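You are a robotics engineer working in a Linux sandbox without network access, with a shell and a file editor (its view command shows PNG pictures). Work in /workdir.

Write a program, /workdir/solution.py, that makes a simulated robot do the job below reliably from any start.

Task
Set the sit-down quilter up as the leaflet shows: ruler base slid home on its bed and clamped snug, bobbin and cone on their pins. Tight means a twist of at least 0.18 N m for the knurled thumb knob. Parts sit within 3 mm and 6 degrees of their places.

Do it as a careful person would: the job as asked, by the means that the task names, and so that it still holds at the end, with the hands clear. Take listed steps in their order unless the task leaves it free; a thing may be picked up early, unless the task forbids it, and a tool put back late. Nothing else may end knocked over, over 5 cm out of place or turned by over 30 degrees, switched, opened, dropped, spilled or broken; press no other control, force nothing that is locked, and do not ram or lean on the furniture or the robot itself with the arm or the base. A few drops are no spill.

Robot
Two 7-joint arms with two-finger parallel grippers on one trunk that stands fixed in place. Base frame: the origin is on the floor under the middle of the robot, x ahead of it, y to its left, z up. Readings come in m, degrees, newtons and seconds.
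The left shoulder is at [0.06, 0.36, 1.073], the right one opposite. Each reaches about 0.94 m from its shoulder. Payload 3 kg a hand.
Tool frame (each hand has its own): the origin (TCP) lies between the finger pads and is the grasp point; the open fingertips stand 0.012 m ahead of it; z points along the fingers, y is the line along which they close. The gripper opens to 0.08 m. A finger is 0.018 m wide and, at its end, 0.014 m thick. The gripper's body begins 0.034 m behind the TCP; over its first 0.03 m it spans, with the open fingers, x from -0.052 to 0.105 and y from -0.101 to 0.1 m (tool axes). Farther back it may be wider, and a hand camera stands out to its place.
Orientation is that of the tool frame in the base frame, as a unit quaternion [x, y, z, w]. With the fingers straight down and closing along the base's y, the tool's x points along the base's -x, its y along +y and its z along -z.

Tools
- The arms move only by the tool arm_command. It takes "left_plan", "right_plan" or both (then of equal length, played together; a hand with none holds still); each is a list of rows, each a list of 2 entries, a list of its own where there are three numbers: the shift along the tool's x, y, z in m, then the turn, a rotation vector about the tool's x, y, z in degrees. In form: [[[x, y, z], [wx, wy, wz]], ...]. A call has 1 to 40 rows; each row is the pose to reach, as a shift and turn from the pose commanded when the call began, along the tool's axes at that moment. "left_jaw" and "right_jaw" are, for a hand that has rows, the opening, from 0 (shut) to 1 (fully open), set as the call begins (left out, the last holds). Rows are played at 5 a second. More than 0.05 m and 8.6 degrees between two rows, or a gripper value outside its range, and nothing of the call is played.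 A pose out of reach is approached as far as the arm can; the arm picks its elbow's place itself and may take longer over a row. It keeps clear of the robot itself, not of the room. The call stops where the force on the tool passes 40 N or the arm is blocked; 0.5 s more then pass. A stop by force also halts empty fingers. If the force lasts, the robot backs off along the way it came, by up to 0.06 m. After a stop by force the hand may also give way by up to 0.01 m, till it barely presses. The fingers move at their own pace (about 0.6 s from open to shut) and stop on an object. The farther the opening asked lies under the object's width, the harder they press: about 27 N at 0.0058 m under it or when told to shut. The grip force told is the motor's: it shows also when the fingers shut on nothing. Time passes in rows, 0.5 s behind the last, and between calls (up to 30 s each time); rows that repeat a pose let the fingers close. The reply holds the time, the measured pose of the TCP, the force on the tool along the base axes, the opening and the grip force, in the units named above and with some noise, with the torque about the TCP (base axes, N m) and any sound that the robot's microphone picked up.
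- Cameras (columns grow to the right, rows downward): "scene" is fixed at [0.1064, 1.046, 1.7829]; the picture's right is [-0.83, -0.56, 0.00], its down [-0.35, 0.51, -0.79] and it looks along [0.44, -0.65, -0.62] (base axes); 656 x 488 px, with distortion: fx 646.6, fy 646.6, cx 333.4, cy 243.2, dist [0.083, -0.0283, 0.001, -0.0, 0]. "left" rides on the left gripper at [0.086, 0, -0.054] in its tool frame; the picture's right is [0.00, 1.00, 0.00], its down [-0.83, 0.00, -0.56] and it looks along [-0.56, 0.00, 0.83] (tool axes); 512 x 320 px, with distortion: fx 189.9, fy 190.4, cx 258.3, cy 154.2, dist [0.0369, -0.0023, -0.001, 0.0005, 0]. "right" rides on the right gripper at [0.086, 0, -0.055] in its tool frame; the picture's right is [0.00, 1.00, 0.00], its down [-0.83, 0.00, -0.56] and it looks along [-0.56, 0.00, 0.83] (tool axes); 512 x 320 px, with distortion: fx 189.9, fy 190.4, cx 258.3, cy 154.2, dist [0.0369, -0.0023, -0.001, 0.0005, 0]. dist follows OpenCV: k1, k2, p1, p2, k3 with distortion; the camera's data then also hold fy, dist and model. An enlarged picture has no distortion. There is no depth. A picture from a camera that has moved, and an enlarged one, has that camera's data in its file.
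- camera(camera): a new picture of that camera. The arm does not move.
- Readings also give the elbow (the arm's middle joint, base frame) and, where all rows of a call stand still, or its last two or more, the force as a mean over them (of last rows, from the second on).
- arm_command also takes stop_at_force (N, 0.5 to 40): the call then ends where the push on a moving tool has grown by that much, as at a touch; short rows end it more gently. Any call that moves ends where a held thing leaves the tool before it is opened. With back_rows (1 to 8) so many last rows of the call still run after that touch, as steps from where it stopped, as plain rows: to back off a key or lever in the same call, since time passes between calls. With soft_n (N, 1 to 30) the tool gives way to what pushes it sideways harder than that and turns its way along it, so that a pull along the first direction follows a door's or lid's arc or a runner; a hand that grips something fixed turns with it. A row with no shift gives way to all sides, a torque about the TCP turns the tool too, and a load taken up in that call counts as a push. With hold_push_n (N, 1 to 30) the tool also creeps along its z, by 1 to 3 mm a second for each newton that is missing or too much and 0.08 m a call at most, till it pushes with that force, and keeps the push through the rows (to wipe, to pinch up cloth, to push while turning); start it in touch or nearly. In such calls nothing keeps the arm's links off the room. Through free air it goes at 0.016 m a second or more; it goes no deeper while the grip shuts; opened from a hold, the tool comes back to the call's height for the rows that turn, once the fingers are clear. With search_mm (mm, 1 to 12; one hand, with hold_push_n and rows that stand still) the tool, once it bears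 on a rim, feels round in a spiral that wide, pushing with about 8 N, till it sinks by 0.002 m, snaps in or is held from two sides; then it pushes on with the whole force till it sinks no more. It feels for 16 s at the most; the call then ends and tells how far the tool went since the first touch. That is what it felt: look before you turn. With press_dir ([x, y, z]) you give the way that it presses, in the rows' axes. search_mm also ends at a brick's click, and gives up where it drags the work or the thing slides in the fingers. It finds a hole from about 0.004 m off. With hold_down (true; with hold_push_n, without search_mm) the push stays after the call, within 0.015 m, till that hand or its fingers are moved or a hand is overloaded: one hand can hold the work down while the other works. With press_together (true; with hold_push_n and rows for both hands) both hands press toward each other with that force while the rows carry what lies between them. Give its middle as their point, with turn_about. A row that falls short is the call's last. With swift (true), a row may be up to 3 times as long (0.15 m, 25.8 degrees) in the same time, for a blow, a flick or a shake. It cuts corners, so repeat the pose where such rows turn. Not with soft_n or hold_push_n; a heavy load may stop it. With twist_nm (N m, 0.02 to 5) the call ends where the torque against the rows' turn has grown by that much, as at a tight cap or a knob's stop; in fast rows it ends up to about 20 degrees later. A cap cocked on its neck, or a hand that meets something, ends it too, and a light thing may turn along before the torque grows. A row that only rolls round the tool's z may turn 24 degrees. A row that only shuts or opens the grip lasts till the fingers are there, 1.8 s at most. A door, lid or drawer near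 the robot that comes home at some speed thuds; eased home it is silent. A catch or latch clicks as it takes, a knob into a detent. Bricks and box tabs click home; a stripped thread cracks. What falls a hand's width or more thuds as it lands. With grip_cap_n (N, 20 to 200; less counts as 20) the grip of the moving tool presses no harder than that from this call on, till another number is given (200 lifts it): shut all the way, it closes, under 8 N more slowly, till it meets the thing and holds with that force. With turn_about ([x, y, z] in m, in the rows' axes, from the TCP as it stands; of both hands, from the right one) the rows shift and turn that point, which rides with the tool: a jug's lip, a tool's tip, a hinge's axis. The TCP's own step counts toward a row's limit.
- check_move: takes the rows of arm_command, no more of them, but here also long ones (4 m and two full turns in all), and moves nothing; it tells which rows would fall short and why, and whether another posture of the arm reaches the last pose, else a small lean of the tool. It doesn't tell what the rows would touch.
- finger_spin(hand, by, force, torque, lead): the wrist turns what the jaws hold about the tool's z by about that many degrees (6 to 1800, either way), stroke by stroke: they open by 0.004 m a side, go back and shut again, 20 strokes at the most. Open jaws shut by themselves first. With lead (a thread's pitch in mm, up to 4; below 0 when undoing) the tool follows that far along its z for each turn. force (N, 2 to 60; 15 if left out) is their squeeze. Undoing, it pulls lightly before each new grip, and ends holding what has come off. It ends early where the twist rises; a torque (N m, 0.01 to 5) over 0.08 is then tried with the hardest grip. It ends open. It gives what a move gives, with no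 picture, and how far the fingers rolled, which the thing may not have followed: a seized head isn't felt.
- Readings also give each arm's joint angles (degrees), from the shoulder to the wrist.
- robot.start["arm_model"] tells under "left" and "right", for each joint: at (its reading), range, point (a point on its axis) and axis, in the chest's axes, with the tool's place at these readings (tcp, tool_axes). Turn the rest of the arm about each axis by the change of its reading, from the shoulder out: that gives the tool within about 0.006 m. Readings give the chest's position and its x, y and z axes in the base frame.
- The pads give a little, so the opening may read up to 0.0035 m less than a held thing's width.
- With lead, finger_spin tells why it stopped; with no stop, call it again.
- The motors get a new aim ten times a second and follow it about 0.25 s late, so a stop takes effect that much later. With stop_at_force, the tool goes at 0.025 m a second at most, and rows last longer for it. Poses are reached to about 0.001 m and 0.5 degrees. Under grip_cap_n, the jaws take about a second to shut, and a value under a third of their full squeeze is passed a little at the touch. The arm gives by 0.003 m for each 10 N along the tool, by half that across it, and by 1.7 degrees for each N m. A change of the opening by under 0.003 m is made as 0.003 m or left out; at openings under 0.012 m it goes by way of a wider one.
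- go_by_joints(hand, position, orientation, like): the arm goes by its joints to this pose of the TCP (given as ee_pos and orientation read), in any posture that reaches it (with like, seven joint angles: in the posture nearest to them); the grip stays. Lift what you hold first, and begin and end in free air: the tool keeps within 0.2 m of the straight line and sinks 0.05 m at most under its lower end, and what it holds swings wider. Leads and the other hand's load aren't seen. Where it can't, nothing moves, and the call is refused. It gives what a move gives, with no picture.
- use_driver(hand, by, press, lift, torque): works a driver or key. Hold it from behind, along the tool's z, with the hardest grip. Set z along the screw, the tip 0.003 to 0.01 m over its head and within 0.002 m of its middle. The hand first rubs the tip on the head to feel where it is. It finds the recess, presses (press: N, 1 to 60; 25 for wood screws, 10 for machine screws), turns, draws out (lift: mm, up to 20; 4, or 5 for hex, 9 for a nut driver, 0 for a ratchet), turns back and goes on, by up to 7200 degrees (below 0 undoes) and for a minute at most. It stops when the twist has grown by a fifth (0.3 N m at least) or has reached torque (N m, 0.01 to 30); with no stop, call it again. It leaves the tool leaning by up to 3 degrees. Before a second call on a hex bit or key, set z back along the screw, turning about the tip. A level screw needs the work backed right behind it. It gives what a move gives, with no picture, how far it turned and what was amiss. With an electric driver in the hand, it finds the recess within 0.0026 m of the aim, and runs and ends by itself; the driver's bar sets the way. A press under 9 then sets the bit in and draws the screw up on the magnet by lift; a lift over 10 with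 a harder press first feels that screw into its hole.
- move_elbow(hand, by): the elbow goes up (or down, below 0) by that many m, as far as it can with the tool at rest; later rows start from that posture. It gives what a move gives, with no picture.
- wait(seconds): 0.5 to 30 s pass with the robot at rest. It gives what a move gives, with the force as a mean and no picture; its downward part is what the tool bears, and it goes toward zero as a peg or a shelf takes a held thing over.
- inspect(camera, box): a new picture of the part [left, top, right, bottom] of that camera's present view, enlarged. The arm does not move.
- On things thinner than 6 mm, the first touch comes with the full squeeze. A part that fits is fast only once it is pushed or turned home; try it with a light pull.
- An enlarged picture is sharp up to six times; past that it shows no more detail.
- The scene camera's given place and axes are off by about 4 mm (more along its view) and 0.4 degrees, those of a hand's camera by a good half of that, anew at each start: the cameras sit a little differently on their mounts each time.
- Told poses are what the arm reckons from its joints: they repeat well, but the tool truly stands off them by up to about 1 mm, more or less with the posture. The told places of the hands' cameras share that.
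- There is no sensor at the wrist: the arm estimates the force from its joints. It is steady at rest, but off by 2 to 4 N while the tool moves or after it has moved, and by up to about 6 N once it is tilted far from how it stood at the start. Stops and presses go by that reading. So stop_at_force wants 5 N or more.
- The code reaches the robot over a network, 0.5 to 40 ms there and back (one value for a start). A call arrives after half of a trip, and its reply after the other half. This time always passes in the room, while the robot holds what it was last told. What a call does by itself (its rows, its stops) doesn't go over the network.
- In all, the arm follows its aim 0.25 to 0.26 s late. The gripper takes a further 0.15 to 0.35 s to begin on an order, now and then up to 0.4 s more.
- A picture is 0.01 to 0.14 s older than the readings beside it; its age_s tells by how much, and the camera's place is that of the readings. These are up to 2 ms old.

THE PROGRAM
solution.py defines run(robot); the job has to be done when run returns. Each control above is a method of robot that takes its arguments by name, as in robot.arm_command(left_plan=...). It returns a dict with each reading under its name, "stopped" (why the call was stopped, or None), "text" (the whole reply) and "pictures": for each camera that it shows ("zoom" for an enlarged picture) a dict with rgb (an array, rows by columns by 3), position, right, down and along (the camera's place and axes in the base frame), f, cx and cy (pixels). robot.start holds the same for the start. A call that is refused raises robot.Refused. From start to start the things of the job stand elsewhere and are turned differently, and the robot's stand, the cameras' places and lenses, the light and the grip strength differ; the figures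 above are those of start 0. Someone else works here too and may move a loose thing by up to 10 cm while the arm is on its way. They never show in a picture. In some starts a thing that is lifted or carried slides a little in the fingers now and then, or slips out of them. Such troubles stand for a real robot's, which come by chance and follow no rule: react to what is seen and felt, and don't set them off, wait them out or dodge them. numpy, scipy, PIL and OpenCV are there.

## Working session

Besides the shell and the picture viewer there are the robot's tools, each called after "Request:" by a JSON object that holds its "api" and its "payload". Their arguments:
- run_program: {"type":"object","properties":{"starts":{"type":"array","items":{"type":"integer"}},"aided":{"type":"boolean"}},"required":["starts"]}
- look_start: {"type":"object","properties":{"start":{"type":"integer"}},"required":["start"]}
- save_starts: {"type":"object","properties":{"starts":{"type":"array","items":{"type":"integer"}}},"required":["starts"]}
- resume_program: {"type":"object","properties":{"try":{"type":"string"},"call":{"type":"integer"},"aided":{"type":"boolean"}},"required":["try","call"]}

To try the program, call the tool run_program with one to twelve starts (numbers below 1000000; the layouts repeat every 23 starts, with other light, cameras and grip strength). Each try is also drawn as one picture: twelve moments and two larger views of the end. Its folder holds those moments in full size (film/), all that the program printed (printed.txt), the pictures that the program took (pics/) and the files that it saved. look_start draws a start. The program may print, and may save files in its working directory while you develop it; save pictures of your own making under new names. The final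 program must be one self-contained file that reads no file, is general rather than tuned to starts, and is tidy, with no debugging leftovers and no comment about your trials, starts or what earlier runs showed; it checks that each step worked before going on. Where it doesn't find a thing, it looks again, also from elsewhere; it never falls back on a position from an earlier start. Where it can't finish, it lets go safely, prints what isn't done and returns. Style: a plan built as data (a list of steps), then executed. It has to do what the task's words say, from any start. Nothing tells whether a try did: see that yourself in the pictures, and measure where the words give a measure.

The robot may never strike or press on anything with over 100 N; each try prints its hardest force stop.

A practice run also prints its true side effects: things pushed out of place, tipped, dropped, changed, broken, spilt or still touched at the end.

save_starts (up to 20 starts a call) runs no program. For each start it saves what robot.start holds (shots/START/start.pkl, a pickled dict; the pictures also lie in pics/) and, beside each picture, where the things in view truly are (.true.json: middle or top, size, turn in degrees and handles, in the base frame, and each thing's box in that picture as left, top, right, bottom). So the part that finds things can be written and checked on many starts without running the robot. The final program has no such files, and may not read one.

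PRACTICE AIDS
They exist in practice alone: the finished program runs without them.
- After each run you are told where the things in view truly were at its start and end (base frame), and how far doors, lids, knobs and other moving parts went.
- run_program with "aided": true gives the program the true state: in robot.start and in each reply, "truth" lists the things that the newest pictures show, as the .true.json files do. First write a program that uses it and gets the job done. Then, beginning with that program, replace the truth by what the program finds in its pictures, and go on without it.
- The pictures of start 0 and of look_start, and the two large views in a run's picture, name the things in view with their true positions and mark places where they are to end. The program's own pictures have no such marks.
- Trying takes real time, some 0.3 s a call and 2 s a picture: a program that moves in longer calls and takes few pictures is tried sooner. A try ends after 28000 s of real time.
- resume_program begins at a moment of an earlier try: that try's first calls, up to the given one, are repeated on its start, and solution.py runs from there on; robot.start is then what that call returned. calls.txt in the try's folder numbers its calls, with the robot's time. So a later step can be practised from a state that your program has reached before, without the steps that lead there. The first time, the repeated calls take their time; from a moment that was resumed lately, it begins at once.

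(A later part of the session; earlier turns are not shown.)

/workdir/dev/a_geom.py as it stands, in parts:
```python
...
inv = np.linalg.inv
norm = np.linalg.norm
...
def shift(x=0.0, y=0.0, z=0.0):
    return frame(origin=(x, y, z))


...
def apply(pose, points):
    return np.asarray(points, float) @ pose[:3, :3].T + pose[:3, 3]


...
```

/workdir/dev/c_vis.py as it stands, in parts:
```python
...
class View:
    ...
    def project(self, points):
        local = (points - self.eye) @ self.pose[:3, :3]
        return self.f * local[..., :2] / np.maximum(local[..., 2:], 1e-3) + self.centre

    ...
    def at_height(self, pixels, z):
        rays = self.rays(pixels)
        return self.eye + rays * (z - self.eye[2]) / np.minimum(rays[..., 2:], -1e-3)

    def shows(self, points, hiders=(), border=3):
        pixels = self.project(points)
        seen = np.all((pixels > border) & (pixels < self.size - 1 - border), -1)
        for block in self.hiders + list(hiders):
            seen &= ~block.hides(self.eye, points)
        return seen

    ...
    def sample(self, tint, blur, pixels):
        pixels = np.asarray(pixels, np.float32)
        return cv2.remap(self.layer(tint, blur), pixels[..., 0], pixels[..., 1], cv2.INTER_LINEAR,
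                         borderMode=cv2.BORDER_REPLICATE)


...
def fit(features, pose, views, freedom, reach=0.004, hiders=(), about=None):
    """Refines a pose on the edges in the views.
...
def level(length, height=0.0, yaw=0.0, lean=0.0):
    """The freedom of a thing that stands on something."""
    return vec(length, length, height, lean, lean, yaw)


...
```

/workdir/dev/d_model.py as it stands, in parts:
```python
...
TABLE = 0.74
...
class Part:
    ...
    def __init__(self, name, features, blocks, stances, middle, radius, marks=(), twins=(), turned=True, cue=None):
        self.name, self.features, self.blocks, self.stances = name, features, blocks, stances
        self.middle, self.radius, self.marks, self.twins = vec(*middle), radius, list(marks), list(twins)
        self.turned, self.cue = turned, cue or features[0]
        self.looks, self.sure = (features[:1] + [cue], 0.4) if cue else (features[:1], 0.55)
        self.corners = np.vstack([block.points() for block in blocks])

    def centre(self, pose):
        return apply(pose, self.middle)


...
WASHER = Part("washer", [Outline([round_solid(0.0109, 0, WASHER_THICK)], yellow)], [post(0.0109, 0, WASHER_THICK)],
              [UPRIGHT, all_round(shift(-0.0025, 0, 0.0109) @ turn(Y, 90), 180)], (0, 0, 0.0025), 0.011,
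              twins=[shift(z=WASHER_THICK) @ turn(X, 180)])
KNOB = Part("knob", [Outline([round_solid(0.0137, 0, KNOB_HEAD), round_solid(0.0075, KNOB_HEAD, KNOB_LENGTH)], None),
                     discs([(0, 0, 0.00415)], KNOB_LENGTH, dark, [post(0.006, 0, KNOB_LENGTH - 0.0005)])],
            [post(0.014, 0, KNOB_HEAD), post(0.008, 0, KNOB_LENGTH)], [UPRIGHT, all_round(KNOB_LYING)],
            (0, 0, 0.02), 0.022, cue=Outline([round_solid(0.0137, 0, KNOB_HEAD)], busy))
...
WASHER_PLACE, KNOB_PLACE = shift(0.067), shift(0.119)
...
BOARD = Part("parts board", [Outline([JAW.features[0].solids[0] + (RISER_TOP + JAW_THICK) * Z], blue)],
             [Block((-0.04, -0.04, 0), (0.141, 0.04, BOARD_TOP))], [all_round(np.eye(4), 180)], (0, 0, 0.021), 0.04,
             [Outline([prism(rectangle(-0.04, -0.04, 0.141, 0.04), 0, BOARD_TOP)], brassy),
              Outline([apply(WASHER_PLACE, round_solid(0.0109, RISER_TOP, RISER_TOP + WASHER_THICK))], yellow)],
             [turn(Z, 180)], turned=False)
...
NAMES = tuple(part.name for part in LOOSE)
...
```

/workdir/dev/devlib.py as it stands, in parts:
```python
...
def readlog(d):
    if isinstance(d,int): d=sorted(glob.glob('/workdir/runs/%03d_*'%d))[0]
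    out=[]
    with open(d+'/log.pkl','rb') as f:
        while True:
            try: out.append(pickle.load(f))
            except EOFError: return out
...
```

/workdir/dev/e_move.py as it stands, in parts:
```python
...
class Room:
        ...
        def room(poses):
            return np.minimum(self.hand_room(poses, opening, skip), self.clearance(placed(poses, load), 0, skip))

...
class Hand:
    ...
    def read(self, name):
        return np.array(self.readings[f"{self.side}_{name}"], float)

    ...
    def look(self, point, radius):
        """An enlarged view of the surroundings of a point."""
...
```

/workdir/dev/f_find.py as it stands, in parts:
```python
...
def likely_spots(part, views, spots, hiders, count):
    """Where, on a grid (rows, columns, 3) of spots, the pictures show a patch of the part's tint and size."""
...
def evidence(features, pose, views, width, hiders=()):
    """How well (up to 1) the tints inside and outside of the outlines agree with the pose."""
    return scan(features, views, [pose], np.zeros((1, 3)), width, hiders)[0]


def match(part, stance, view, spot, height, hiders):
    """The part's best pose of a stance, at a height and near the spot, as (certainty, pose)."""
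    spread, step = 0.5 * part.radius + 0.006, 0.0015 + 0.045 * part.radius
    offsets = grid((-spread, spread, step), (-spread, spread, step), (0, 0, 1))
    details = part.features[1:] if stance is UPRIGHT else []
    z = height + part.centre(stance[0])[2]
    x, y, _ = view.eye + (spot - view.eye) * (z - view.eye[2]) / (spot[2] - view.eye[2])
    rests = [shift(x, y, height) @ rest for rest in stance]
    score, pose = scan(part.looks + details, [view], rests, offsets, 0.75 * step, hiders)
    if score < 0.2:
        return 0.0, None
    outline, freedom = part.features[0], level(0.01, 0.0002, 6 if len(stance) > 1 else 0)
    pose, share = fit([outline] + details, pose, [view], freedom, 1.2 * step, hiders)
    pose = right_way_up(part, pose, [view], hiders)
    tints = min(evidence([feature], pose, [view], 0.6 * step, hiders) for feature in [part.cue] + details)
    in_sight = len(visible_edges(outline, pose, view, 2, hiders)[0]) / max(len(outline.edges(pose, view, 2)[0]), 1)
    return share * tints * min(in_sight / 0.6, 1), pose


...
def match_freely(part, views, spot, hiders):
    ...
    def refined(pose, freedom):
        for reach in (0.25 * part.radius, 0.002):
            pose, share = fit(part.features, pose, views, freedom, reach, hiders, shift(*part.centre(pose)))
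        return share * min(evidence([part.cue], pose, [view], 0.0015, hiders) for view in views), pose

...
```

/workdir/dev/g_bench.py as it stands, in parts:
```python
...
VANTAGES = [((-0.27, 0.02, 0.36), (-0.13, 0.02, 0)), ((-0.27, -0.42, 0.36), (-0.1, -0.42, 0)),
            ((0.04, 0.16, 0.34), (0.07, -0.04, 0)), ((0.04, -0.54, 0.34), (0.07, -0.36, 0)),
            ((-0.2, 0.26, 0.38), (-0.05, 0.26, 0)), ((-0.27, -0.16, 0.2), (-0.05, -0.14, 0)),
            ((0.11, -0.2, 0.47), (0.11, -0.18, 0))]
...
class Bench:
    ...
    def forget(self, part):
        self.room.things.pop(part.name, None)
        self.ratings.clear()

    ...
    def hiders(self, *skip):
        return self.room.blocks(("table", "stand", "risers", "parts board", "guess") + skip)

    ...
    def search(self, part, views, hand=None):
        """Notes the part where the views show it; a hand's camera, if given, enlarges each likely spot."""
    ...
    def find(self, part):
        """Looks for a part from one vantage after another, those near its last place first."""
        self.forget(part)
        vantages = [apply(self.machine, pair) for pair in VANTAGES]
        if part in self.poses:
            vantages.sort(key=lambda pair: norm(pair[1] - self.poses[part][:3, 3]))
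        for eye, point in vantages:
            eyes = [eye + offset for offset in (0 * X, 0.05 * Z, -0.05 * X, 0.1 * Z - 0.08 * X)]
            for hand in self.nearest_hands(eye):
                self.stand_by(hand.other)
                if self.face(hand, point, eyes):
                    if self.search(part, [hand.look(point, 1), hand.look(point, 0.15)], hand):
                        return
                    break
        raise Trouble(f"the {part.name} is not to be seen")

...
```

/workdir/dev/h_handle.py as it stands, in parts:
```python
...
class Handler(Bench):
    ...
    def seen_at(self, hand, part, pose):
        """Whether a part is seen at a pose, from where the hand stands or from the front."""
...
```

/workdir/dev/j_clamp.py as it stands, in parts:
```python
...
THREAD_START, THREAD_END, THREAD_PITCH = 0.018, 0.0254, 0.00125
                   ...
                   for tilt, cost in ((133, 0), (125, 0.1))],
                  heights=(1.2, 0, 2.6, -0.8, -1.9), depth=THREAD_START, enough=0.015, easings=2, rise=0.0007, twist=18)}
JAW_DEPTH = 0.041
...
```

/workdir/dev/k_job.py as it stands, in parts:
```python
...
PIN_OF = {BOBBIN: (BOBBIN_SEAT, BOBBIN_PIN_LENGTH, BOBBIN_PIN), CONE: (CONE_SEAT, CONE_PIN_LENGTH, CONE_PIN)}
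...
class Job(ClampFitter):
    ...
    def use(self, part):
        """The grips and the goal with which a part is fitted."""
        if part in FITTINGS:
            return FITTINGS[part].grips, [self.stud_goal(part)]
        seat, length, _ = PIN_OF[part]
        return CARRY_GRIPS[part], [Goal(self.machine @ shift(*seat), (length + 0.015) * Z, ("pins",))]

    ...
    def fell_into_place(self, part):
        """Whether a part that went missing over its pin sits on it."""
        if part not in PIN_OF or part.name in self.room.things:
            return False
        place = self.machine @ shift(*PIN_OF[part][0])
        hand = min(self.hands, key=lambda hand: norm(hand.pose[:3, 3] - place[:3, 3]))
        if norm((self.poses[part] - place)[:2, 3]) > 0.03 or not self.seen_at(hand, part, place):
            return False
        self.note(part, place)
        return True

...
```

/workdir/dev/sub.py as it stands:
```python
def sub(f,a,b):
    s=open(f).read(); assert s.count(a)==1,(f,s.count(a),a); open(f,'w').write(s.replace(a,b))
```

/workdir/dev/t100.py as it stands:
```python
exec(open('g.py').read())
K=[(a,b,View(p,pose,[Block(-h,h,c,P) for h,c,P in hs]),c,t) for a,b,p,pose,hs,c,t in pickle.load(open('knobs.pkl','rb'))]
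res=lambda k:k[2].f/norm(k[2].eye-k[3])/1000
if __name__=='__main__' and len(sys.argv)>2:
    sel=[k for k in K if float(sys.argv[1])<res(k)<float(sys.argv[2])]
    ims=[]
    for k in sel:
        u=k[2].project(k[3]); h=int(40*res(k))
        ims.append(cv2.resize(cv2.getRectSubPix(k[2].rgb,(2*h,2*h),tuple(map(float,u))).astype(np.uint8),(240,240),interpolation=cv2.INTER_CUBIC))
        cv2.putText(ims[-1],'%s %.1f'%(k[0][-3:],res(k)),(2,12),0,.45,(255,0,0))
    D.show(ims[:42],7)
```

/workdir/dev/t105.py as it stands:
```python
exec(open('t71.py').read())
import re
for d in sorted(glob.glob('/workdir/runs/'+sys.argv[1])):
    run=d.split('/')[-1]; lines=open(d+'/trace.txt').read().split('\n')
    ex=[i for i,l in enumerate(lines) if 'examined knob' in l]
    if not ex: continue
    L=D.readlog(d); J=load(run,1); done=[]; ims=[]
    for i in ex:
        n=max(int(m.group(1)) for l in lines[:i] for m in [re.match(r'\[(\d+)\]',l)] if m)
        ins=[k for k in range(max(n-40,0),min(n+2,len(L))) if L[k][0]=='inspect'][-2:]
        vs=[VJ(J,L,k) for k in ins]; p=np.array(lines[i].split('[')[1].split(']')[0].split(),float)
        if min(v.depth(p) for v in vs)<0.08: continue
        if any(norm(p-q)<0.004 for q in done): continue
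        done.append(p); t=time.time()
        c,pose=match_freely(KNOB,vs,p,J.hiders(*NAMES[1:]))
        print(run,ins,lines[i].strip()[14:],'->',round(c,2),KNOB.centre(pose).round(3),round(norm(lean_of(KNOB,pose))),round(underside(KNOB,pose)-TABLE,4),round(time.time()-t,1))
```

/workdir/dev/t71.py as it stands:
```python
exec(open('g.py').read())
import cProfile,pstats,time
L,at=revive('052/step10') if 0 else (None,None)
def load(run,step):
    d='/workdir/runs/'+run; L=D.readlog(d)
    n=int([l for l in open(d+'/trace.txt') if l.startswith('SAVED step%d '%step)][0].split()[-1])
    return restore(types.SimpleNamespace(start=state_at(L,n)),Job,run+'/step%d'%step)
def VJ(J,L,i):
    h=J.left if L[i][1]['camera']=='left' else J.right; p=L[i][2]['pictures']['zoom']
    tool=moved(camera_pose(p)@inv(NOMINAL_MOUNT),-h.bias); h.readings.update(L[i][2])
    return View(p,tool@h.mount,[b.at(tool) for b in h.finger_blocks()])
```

View /workdir/pics/a.png

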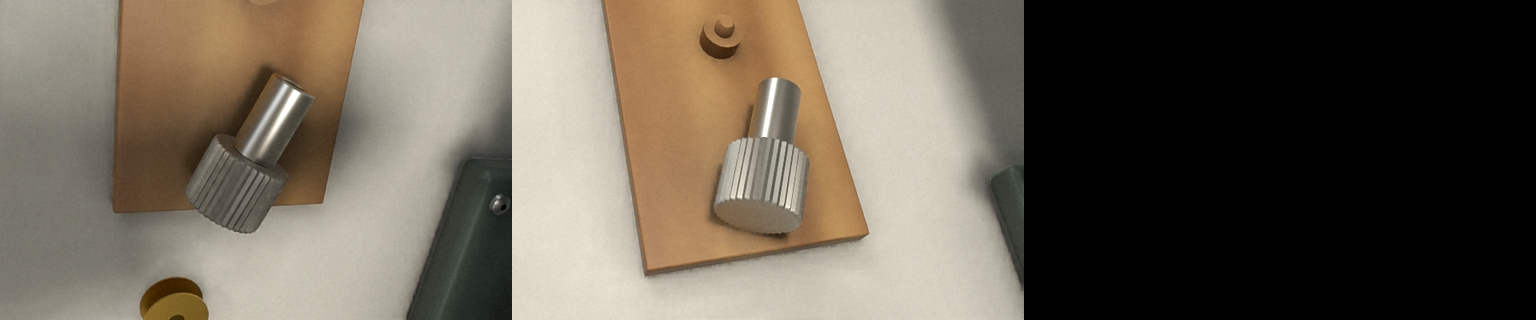

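```bash
cd /workdir/dev && cat > /tmp/e.py <<'E'
from sub import sub
sub('f_find.py','''def match(part, stance''','''def knurling(pose, view):
    """How plainly (up to 1) the side of the knob's head that faces the camera shows its ribs."""
    x, y, _ = apply(inv(pose), view.eye)
    around, along_axis = np.meshgrid(np.arctan2(y, x) + np.linspace(-0.9, 0.9, 60), np.linspace(0.006, 0.014, 7))
    points = apply(pose, np.stack([0.0137 * np.cos(around), 0.0137 * np.sin(around), along_axis], -1))
    slope = np.tanh(np.diff(view.sample(bright, 0.7, view.project(points)).mean(0)) / 0.003)
    return np.mean(np.abs(slope) - np.abs(ndimage.gaussian_filter(slope, 3)))


def likeness(part, pose, view, width, hiders):
    """How much (up to 1) what lies within the outline looks like the part."""
    return knurling(pose, view) if part is KNOB else evidence(part.features[:1], pose, [view], width, hiders)


def match(part, stance''')
sub('f_find.py','''    tints = min(evidence([feature], pose, [view], 0.6 * step, hiders) for feature in [part.cue] + details)
''','''    tints = likeness(part, pose, view, 0.6 * step, hiders)
    if details:
        tints = min(evidence([feature], pose, [view], 0.6 * step, hiders) for feature in part.features)
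''')
sub('f_find.py','evidence([part.cue], pose, [view], 0.0015, hiders)','likeness(part, pose, view, 0.0015, hiders)')
sub('t105.py',"round(time.time()-t,1))","[round(knurling(pose,v),2) for v in vs])")
E
PYTHONPATH=. python3 /tmp/e.py; python3 t105.py '06[12]*' | cut -c1-200 | sed 's/np.float..//g'
cat > t106.py <<'E'
exec(open('t71.py').read())
exec(open('t100.py').read().split("if __name__")[0].split('\n',1)[1])
JS={}
rng=np.random.default_rng(0)
neg=[]
for k in K:
    if not 1.4<res(k)<3.3 and not (res(k)>3.3 and rng.random()<0.2): continue
    J=JS.get(k[0]) or JS.setdefault(k[0],load(k[0],1)); v=k[2]; v.cache={}; hid=J.hiders(*NAMES[1:])
    if not v.shows(k[3],(),45): continue
    spot=k[3]+np.r_[rng.uniform(-.008,.008,2),0]; h=max(k[3][2]-0.0145,TABLE)
    c,pose=match(KNOB,KNOB.stances[1],v,spot,h,hid); cu,_=match(KNOB,KNOB.stances[0],v,spot,h,hid)
    print(k[0][-9:],'%4d %.1f'%(k[1],res(k)),k[4]['tilt'],'err %.1f c %.2f ribs %.2f up %.2f'%(norm(apply(pose,0.0245*Z)-k[3])*1000,c,knurling(pose,v),cu))
    for _ in range(4):
        s=v.at_height(rng.uniform((60,60),(450,260)),0.76)
        if norm(s-k[3])>0.06 and v.shows(s,hid):
            c,pose=match(KNOB,KNOB.stances[1],v,s,TABLE,hid)
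            if pose is not None: neg.append((round(float(c),2),round(float(knurling(pose,v)),2)))
    v.cache={}
print(sorted(neg)[-10:])
E
python3 t106.py
```

```text
061_start13 [364, 368] 0.45 [0.61  0.078 0.754] 0 -0.0001 -> 0.56 [0.61  0.078 0.754] 2 -0.0002 [(0.67), (0.69)]
061_start14 [335, 339] 0.49 [0.556 0.149 0.754] 0 -0.0002 -> 0.56 [0.556 0.149 0.754] 0 -0.0002 [(0.78), (0.76)]
061_start17 [374, 381] 0.53 [ 0.613 -0.076  0.76 ] 0 0.006 -> 0.49 [ 0.613 -0.076  0.76 ] 0 0.0058 [(0.76), (0.8)]
062_start19 [400, 409] 0.29 [0.98  0.364 0.766] 41 0.0 -> 0.28 [0.988 0.37  0.778] 0 0.0242 [(0.71), (0.62)]
062_start19 [441, 445] 0.23 [ 0.628 -0.091  0.764] 33 0.0 -> 0.27 [ 0.636 -0.102  0.743] 34 -0.019 [(0.37), (0.35)]
062_start19 [479, 483] 0.14 [0.734 0.116 0.783] 34 0.0204 -> 0.06 [0.758 0.083 0.783] 33 0.02 [(0.25), (0.26)]
062_start19 [516, 521] 0.27 [0.976 0.328 0.768] 36 0.0053 -> 0.17 [0.98  0.323 0.76 ] 0 0.0062 [(0.51), (0.44)]
062_start19 [541, 545] 0.16 [ 0.624 -0.26   0.79 ] 34 0.0253 -> 0.03 [ 0.619 -0.222  0.785] 0 0.0173 [(0.25), (0.1)]
062_start19 [568, 572] 0.3 [ 0.63  -0.102  0.754] 0 0.0 -> 0.19 [ 0.643 -0.12   0.748] 0 -0.0059 [(0.57), (0.3)]
062_start19 [584, 585] 0.28 [ 0.857 -0.221  0.772] 0 0.0177 -> 0.0 [ 0.827 -0.251  0.742] 0 -0.018 [(0.0), (0.0)]
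062_start19 [616, 620] 0.27 [0.982 0.317 0.763] 35 0.0 -> 0.14 [1.001 0.343 0.75 ] 0 -0.004 [(0.51), (0.45)]
062_start19 [667, 672] 0.3 [0.982 0.327 0.76 ] 36 -0.0072 -> 0.16 [0.988 0.348 0.748] 0 -0.0057 [(0.42), (0.5)]
062_start19 [725, 730] 0.27 [ 0.778 -0.202  0.763] 0 0.0092 -> 0.09 [ 0.786 -0.229  0.733] 0 -0.0211 [(0.29), (0.25)]
062_start19 [777, 784] 0.29 [0.969 0.361 0.761] 27 -0.0072 -> 0.26 [0.988 0.37  0.778] 0 0.0244 [(0.81), (0.64)]
062_start19 [855, 859] 0.14 [0.731 0.118 0.786] 36 0.0231 -> 0.01 [0.765 0.082 0.789] 0 0.0352 [(0.33), (0.03)]
062_start19 [927, 931] 0.23 [ 0.629 -0.097  0.761] 14 -0.008 -> 0.19 [ 0.639 -0.105  0.748] 39 -0.0157 [(0.34), (0.43)]
062_start40 [64, 72] 0.38 [0.908 0.011 0.754] 0 -0.0003 -> 0.0 [0.892 0.049 0.781] 0 0.0129 [(0.0), (0.4)]
062_start40 [95, 101] 0.24 [0.901 0.232 0.766] 41 0.0 -> 0.2 [0.905 0.228 0.766] 17 0.0105 [(0.52), (0.53)]
062_start40 [118, 122] 0.32 [0.573 0.045 0.762] 0 0.008 -> 0.05 [0.577 0.045 0.751] 0 -0.0028 [(0.17), (0.14)]
062_start40 [134, 135] 0.37 [ 0.827 -0.319  0.772] 0 0.0177 -> 0.0 [ 0.821 -0.323  0.762] 0 0.002 [(0.24), (0.0)]
062_start40 [210, 216] 0.28 [0.893 0.235 0.773] 17 0.0035 -> 0.18 [0.916 0.232 0.775] 16 0.012 [(0.59), (0.43)]
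062_start40 [225, 226] 0.29 [ 0.81  -0.088  0.772] 0 0.0177 -> 0.0 [ 0.78  -0.058  0.79 ] 0 0.03 [(0.62), (0.41)]
062_start40 [298, 302] 0.6 [0.575 0.042 0.754] 0 0.0 -> 0.1 [0.576 0.047 0.751] 38 -0.012 [(0.21), (0.22)]
062_start40 [332, 338] 0.31 [0.906 0.231 0.782] 17 0.0183 -> 0.21 [0.905 0.23  0.773] 0 0.0191 [(0.54), (0.56)]
062_start40 [356, 361] 0.15 [ 0.629 -0.403  0.801] 39 0.0366 -> 0.58 [ 0.643 -0.427  0.754] 2 -0.0001 [(0.7), (0.76)]
062_start40 [380, 386] 0.34 [0.911 0.232 0.764] 37 0.0 -> 0.2 [0.915 0.232 0.779] 0 0.0247 [(0.56), (0.41)]
062_start40 [458, 463] 0.14 [ 0.633 -0.402  0.784] 0 0.0305 -> 0.57 [ 0.643 -0.426  0.753] 0 -0.0014 [(0.77), (0.74)]
062_start40 [569, 575] 0.32 [0.902 0.232 0.784] 11 0.0151 -> 0.21 [0.899 0.234 0.786] 41 0.0211 [(0.66), (0.46)]
062_start40 [637, 646] 0.05 [ 0.803 -0.377  0.788] 0 0.0342 -> 0.14 [ 0.816 -0.365  0.743] 21 -0.0141 [(0.28), (0.36)]
53_start0  347 4.2 91 err 1.0 c 0.51 ribs 0.69 up 0.22
53_start2  406 4.0 91 err 2.7 c 0.25 ribs 0.59 up 0.03
53_start9  223 13.3 91 err 10.6 c 0.13 ribs 0.49 up 0.00
4_start23  174 1.4 91 err 12.7 c 0.37 ribs 0.65 up 0.00
4_start23  216 1.9 91 err 9.9 c 0.43 ribs 0.67 up 0.13
4_start23  218 1.7 91 err 4.3 c 0.51 ribs 0.65 up 0.00
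4_start23  403 2.3 91 err 7.9 c 0.34 ribs 0.73 up 0.11
4_start24   44 2.4 91 err 2.5 c 0.31 ribs 0.57 up 0.10
4_start24   58 1.8 91 err 1.3 c 0.71 ribs 0.81 up 0.13
4_start24   77 2.4 91 err 0.7 c 0.54 ribs 0.68 up 0.10
4_start24  490 3.9 91 err 1.6 c 0.50 ribs 0.71 up 0.11
4_start24  492 3.9 91 err 1.0 c 0.38 ribs 0.62 up 0.11
4_start26  139 1.5 95 err 0.9 c 0.49 ribs 0.60 up 0.09
4_start26  140 2.1 95 err 0.9 c 0.49 ribs 0.73 up 0.09
4_start28   56 2.3 91 err 1.7 c 0.68 ribs 0.76 up 0.26
4_start30  454 1.5 180 err 7.2 c 0.06 ribs 0.11 up 0.51
4_start30  455 2.6 180 err 5.8 c 0.14 ribs 0.33 up 0.46
4_start30  469 3.9 180 err 18.1 c 0.04 ribs 0.19 up 0.35
4_start32  428 3.9 91 err 1.2 c 0.39 ribs 0.71 up 0.25
6_start31   47 3.9 91 err 23.1 c 0.30 ribs 0.74 up 0.09
8_start31   47 4.0 91 err 25.2 c 0.38 ribs 0.78 up 0.00
9_start33  107 4.0 91 err 7.8 c 0.22 ribs 0.53 up 0.11
2_start40   59 2.1 90 err 1.7 c 0.54 ribs 0.65 up 0.19
2_start40  356 3.1 90 err 0.9 c 0.47 ribs 0.69 up 0.09
2_start40  361 3.0 90 err 0.8 c 0.55 ribs 0.76 up 0.00
2_start40  458 2.9 90 err 0.9 c 0.63 ribs 0.83 up 0.11
2_start40  463 2.6 90 err 0.9 c 0.60 ribs 0.74 up 0.00
[(0.12, 0.29), (0.12, 0.3), (0.13, 0.34), (0.15, 0.28), (0.15, 0.3), (0.16, 0.3), (0.17, 0.34), (0.17, 0.34), (0.17, 0.35), (0.17, 0.37)]
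```

```bash
cd /workdir/dev && cat > /tmp/e.py <<'E'
from sub import sub
sub('f_find.py','''    return np.mean(np.abs(slope) - np.abs(ndimage.gaussian_filter(slope, 3)))
''','''    return min(1.3 * np.mean(np.abs(slope) - np.abs(ndimage.gaussian_filter(slope, 3))), 1)
''')
sub('d_model.py','[cue], 0.4) if cue','[cue], 0.45) if cue')
sub('g_bench.py','''                    if self.search(part, [hand.look(point, 1), hand.look(point, 0.15)], hand):
''','''                    views = [hand.look(point, 1)] + [hand.look(spot, 0.14) for spot in [point] + last]
                    if self.search(part, views, hand):
''')
sub('g_bench.py','''        vantages = [apply(self.machine, pair) for pair in VANTAGES]
        if part in self.poses:
            vantages.sort(key=lambda pair: norm(pair[1] - self.poses[part][:3, 3]))
        for eye, point in vantages:
''','''        last = [part.centre(self.poses[part])] if part in self.poses else []
        vantages = [apply(self.machine, pair) for pair in VANTAGES]
        for eye, point in sorted(vantages, key=lambda pair: sum(norm(pair[1] - spot) for spot in last)):
''')
E
PYTHONPATH=. python3 /tmp/e.py
cat > t107.py <<'E'
exec(open('t71.py').read())
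import io,contextlib
for d in sorted(glob.glob('/workdir/runs/06[12]_*')+glob.glob('/workdir/runs/05[24]_*')):
    run=d.split('/')[-1]; L=D.readlog(d); J=load(run,1)
    n=int([l for l in open(d+'/trace.txt') if l.startswith('SAVED step1 ')][0].split()[-1])
    ins=[k for k in range(n+1) if L[k][0]=='inspect' and L[k][1]['camera']!='scene']
    views=[VJ(J,L,k) for k in ins]; views=[v for v in views if v.eye[2]>1.1]
    old=J.poses.pop(KNOB); J.forget(KNOB)
    xs, ys = np.meshgrid(np.arange(-0.26, 0.17, 0.004), np.arange(-0.6, 0.44, 0.004))
    spots = apply(J.machine, np.stack([xs, ys, 0 * xs + 0.026], -1))
    l=likely_spots(KNOB,views,spots,J.hiders(),8)
    with contextlib.redirect_stdout(io.StringIO()):
        c,p=J.match(KNOB,views,apply(J.poses[BOARD] @ KNOB_PLACE, 0.028 * Z))
        f=max([J.match(KNOB,views,s)[0] for s in l[:4] if norm(s-old[:3,3])>0.05]+[0])
    print(run,len(views),round(c,2),((p-old)[:3,3]*1000).round(1),'rank',next((i for i,s in enumerate(l) if norm((s-old[:3,3])[:2])<0.022),9),'false',round(f,2))
E
python3 t107.py
```

```text
052_start1 10 0.77 [-0.  0.  0.] rank 0 false 0.23
052_start10 20 0.69 [ 0. -0.  0.] rank 3 false 0.27
052_start3 24 0.86 [-0. -0. -0.] rank 0 false 0.2
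052_start5 10 0.72 [-0.  0.  0.] rank 0 false 0.19
052_start6 10 0.66 [-0.  0.  0.] rank 4 false 0.17
052_start7 10 0.78 [ 0. -0.  0.] rank 1 false 0.02
054_start23 10 0.77 [0. 0. 0.] rank 3 false 0.18
054_start24 10 0.78 [0. 0. 0.] rank 0 false 0.25
054_start26 17 0.69 [0. 0. 0.] rank 0 false 0.14
054_start28 10 0.79 [0. 0. 0.] rank 0 false 0.24
054_start30 10 0.82 [0. 0. 0.] rank 0 false 0.0
054_start31 10 0.79 [0. 0. 0.] rank 2 false 0.26
054_start32 10 0.87 [0. 0. 0.] rank 0 false 0.27
054_start33 10 0.78 [0. 0. 0.] rank 2 false 0.0
061_start12 10 0.54 [0. 0. 0.] rank 2 false 0.2
061_start13 10 0.72 [0. 0. 0.] rank 0 false 0.12
061_start14 10 0.52 [0. 0. 0.] rank 0 false 0.21
061_start15 10 0.82 [0. 0. 0.] rank 0 false 0.19
061_start16 10 0.8 [0. 0. 0.] rank 1 false 0.21
061_start17 10 0.86 [0. 0. 0.] rank 0 false 0.17
062_start18 10 0.66 [0. 0. 0.] rank 0 false 0.23
062_start19 10 0.68 [0. 0. 0.] rank 2 false 0.15
062_start20 10 0.83 [0. 0. 0.] rank 4 false 0.16
062_start21 10 0.66 [0. 0. 0.] rank 0 false 0.25
062_start22 10 0.8 [0. 0. 0.] rank 2 false 0.11
062_start35 10 0.56 [0. 0. 0.] rank 4 false 0.23
062_start40 10 0.83 [ 0.  0. -0.] rank 0 false 0.12
```

```bash
cd /workdir/dev && cat > /tmp/e.py <<'E'
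from sub import sub
sub('j_clamp.py','depth=THREAD_START, enough=0.015','depth=THREAD_START, enough=0.012')
sub('k_job.py','''        """Whether a part that went missing over its pin sits on it."""
        if part not in PIN_OF or part.name in self.room.things:
            return False
        place = self.machine @ shift(*PIN_OF[part][0])
        hand = min(self.hands, key=lambda hand: norm(hand.pose[:3, 3] - place[:3, 3]))
        if norm((self.poses[part] - place)[:2, 3]) > 0.03 or not self.seen_at(hand, part, place):
            return False
''','''        """Whether a part that went missing at its pin or at the stud sits on it."""
        place = self.use(part)[1][0].pose
        if part.name in self.room.things or norm((part.centre(self.poses[part]) - part.centre(place))[:2]) > 0.05:
            return False
        if not self.seen_at(min(self.hands, key=lambda hand: norm(hand.pose[:3, 3] - place[:3, 3])), part, place):
            return False
''')
E
PYTHONPATH=. python3 /tmp/e.py
cat > t108.py <<'E'
exec(open('t71.py').read())
import re
def crit(J,part,pose,view):
    hiders=J.hiders(part.name)
    seen, share = fit(part.features, pose, [view], level(0.002, 0.001, 4, 4), 0.005, hiders)
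    c=evidence(part.features, seen, [view], 0.0015, hiders)
    return '%.2f %.2f %.2f %4.1f'%(share,c,likeness(part,seen,view,0.0015,hiders),norm(part.centre(seen)-part.centre(pose))*1000)
for d in sorted(glob.glob('/workdir/runs/06[12]_*')):
    run=d.split('/')[-1]; L=D.readlog(d); T=open(d+'/trace.txt').read()
    at={int(a):int(b) for a,b in re.findall(r'SAVED step(\d+) .*?(\d+)\n',T)}
    if 7 not in at: continue
    s=run
    for step,part in ((5,WASHER),(6,KNOB),(7,KNOB)):
        J=load(run,step); k=max(k for k in range(at[step]+1) if L[k][0]=='inspect')
        s+=' | '+part.name[0]+' '+crit(J,part,J.use(part)[1][0].pose,VJ(J,L,k))
    print(s)
J=load('062_start19',6); L=D.readlog('/workdir/runs/062_start19')
for k in (385,): print(crit(J,KNOB,J.use(KNOB)[1][0].pose,VJ(J,L,k)))
E
python3 t108.py
```

```text
061_start13 | w 0.09 0.00 0.00  0.3 | k 0.25 0.59 0.27  0.9 | k 0.49 0.70 0.93  0.9
061_start14 | w 0.19 0.00 0.00  0.2 | k 0.34 0.47 0.54  2.2 | k 0.90 0.78 0.82  4.7
061_start15 | w 0.25 0.12 0.12  0.8 | k 0.26 0.50 0.22  0.9 | k 0.61 0.73 0.89  1.3
061_start16 | w 0.18 0.00 0.00  0.3 | k 0.20 0.25 0.47  1.1 | k 0.64 0.61 0.92  2.3
062_start18 | w 0.25 0.00 0.00  0.3 | k 0.34 0.34 0.50  1.4 | k 0.62 0.77 0.75  3.4
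062_start20 | w 0.09 0.06 0.06  0.4 | k 0.19 0.40 0.27  1.0 | k 0.68 0.81 0.80  1.1
062_start21 | w 0.13 0.00 0.00  0.2 | k 0.23 0.34 0.40  1.2 | k 0.58 0.70 0.87  0.9
062_start22 | w 0.09 0.00 0.00  0.1 | k 0.22 0.44 0.27  0.7 | k 0.58 0.73 0.88  1.8
062_start35 | w 0.36 0.17 0.17  0.7 | k 0.35 0.49 0.57  0.9 | k 0.67 0.80 0.87  3.2
0.70 0.46 0.74  1.3
```

```bash
cd /workdir/dev && for p in "clamp jaw" washer knob bobbin cone; do echo $p; grep -h "confirm $p" ../runs/05[2-9]*/trace.txt ../runs/06*/trace.txt | sed "s/.*confirm $p //" | awk '{printf "%.2f(%s,%s)\n",$1*$2,$1,$2}' | sort -n | head -16 | tr '\n' ' '; echo; done
```

```text
clamp jaw
0.78(1.0,0.78) 0.81(1.0,0.81) 0.82(0.95,0.86) 0.83(1.0,0.83) 0.85(1.0,0.85) 0.86(0.96,0.9) 0.87(0.94,0.93) 0.90(1.0,0.9) 0.91(0.97,0.94) 0.92(1.0,0.92) 0.92(1.0,0.92) 0.92(1.0,0.92) 0.94(1.0,0.94) 0.94(1.0,0.94) 0.94(1.0,0.94) 0.96(0.97,0.99) 
washer
0.00(0.11,0.04) 0.00(0.17,0.0) 0.01(0.16,0.06) 0.04(0.13,0.29) 0.83(0.86,0.96) 0.84(0.87,0.96) 0.84(0.88,0.95) 0.84(0.88,0.95) 0.86(0.91,0.95) 0.87(0.88,0.99) 0.89(0.92,0.97) 0.89(0.92,0.97) 0.89(0.94,0.95) 0.89(0.98,0.91) 0.91(0.92,0.99) 0.91(0.95,0.96) 
knob
0.39(0.57,0.68) 0.48(0.79,0.61) 0.50(0.59,0.84) 0.51(0.66,0.78) 0.51(0.67,0.76) 0.52(0.68,0.76) 0.52(0.76,0.68) 0.53(0.66,0.8) 0.53(0.66,0.81) 0.53(0.68,0.78) 0.53(0.73,0.73) 0.54(0.8,0.68) 0.55(0.8,0.69) 0.55(0.8,0.69) 0.56(0.69,0.81) 0.56(0.69,0.81) 
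bobbin
0.00(0.41,0.0) 0.00(0.41,0.0) 0.81(0.81,1.0) 0.88(0.98,0.9) 0.89(0.9,0.99) 0.90(0.9,1.0) 0.91(0.91,1.0) 0.92(0.92,1.0) 0.93(0.93,1.0) 0.93(0.93,1.0) 0.94(0.94,1.0) 0.94(0.94,1.0) 0.95(0.95,1.0) 0.95(0.95,1.0) 0.95(0.95,1.0) 0.96(0.96,1.0) 
cone
0.69(0.78,0.88) 0.74(0.88,0.84) 0.75(0.87,0.86) 0.75(0.88,0.85) 0.75(0.88,0.85) 0.75(0.88,0.85) 0.75(0.88,0.85) 0.75(0.88,0.85) 0.75(0.88,0.85) 0.75(0.88,0.85) 0.76(0.86,0.88) 0.76(0.87,0.87) 0.76(0.87,0.87) 0.76(0.88,0.86) 0.76(0.88,0.86) 0.76(0.89,0.85) 
```

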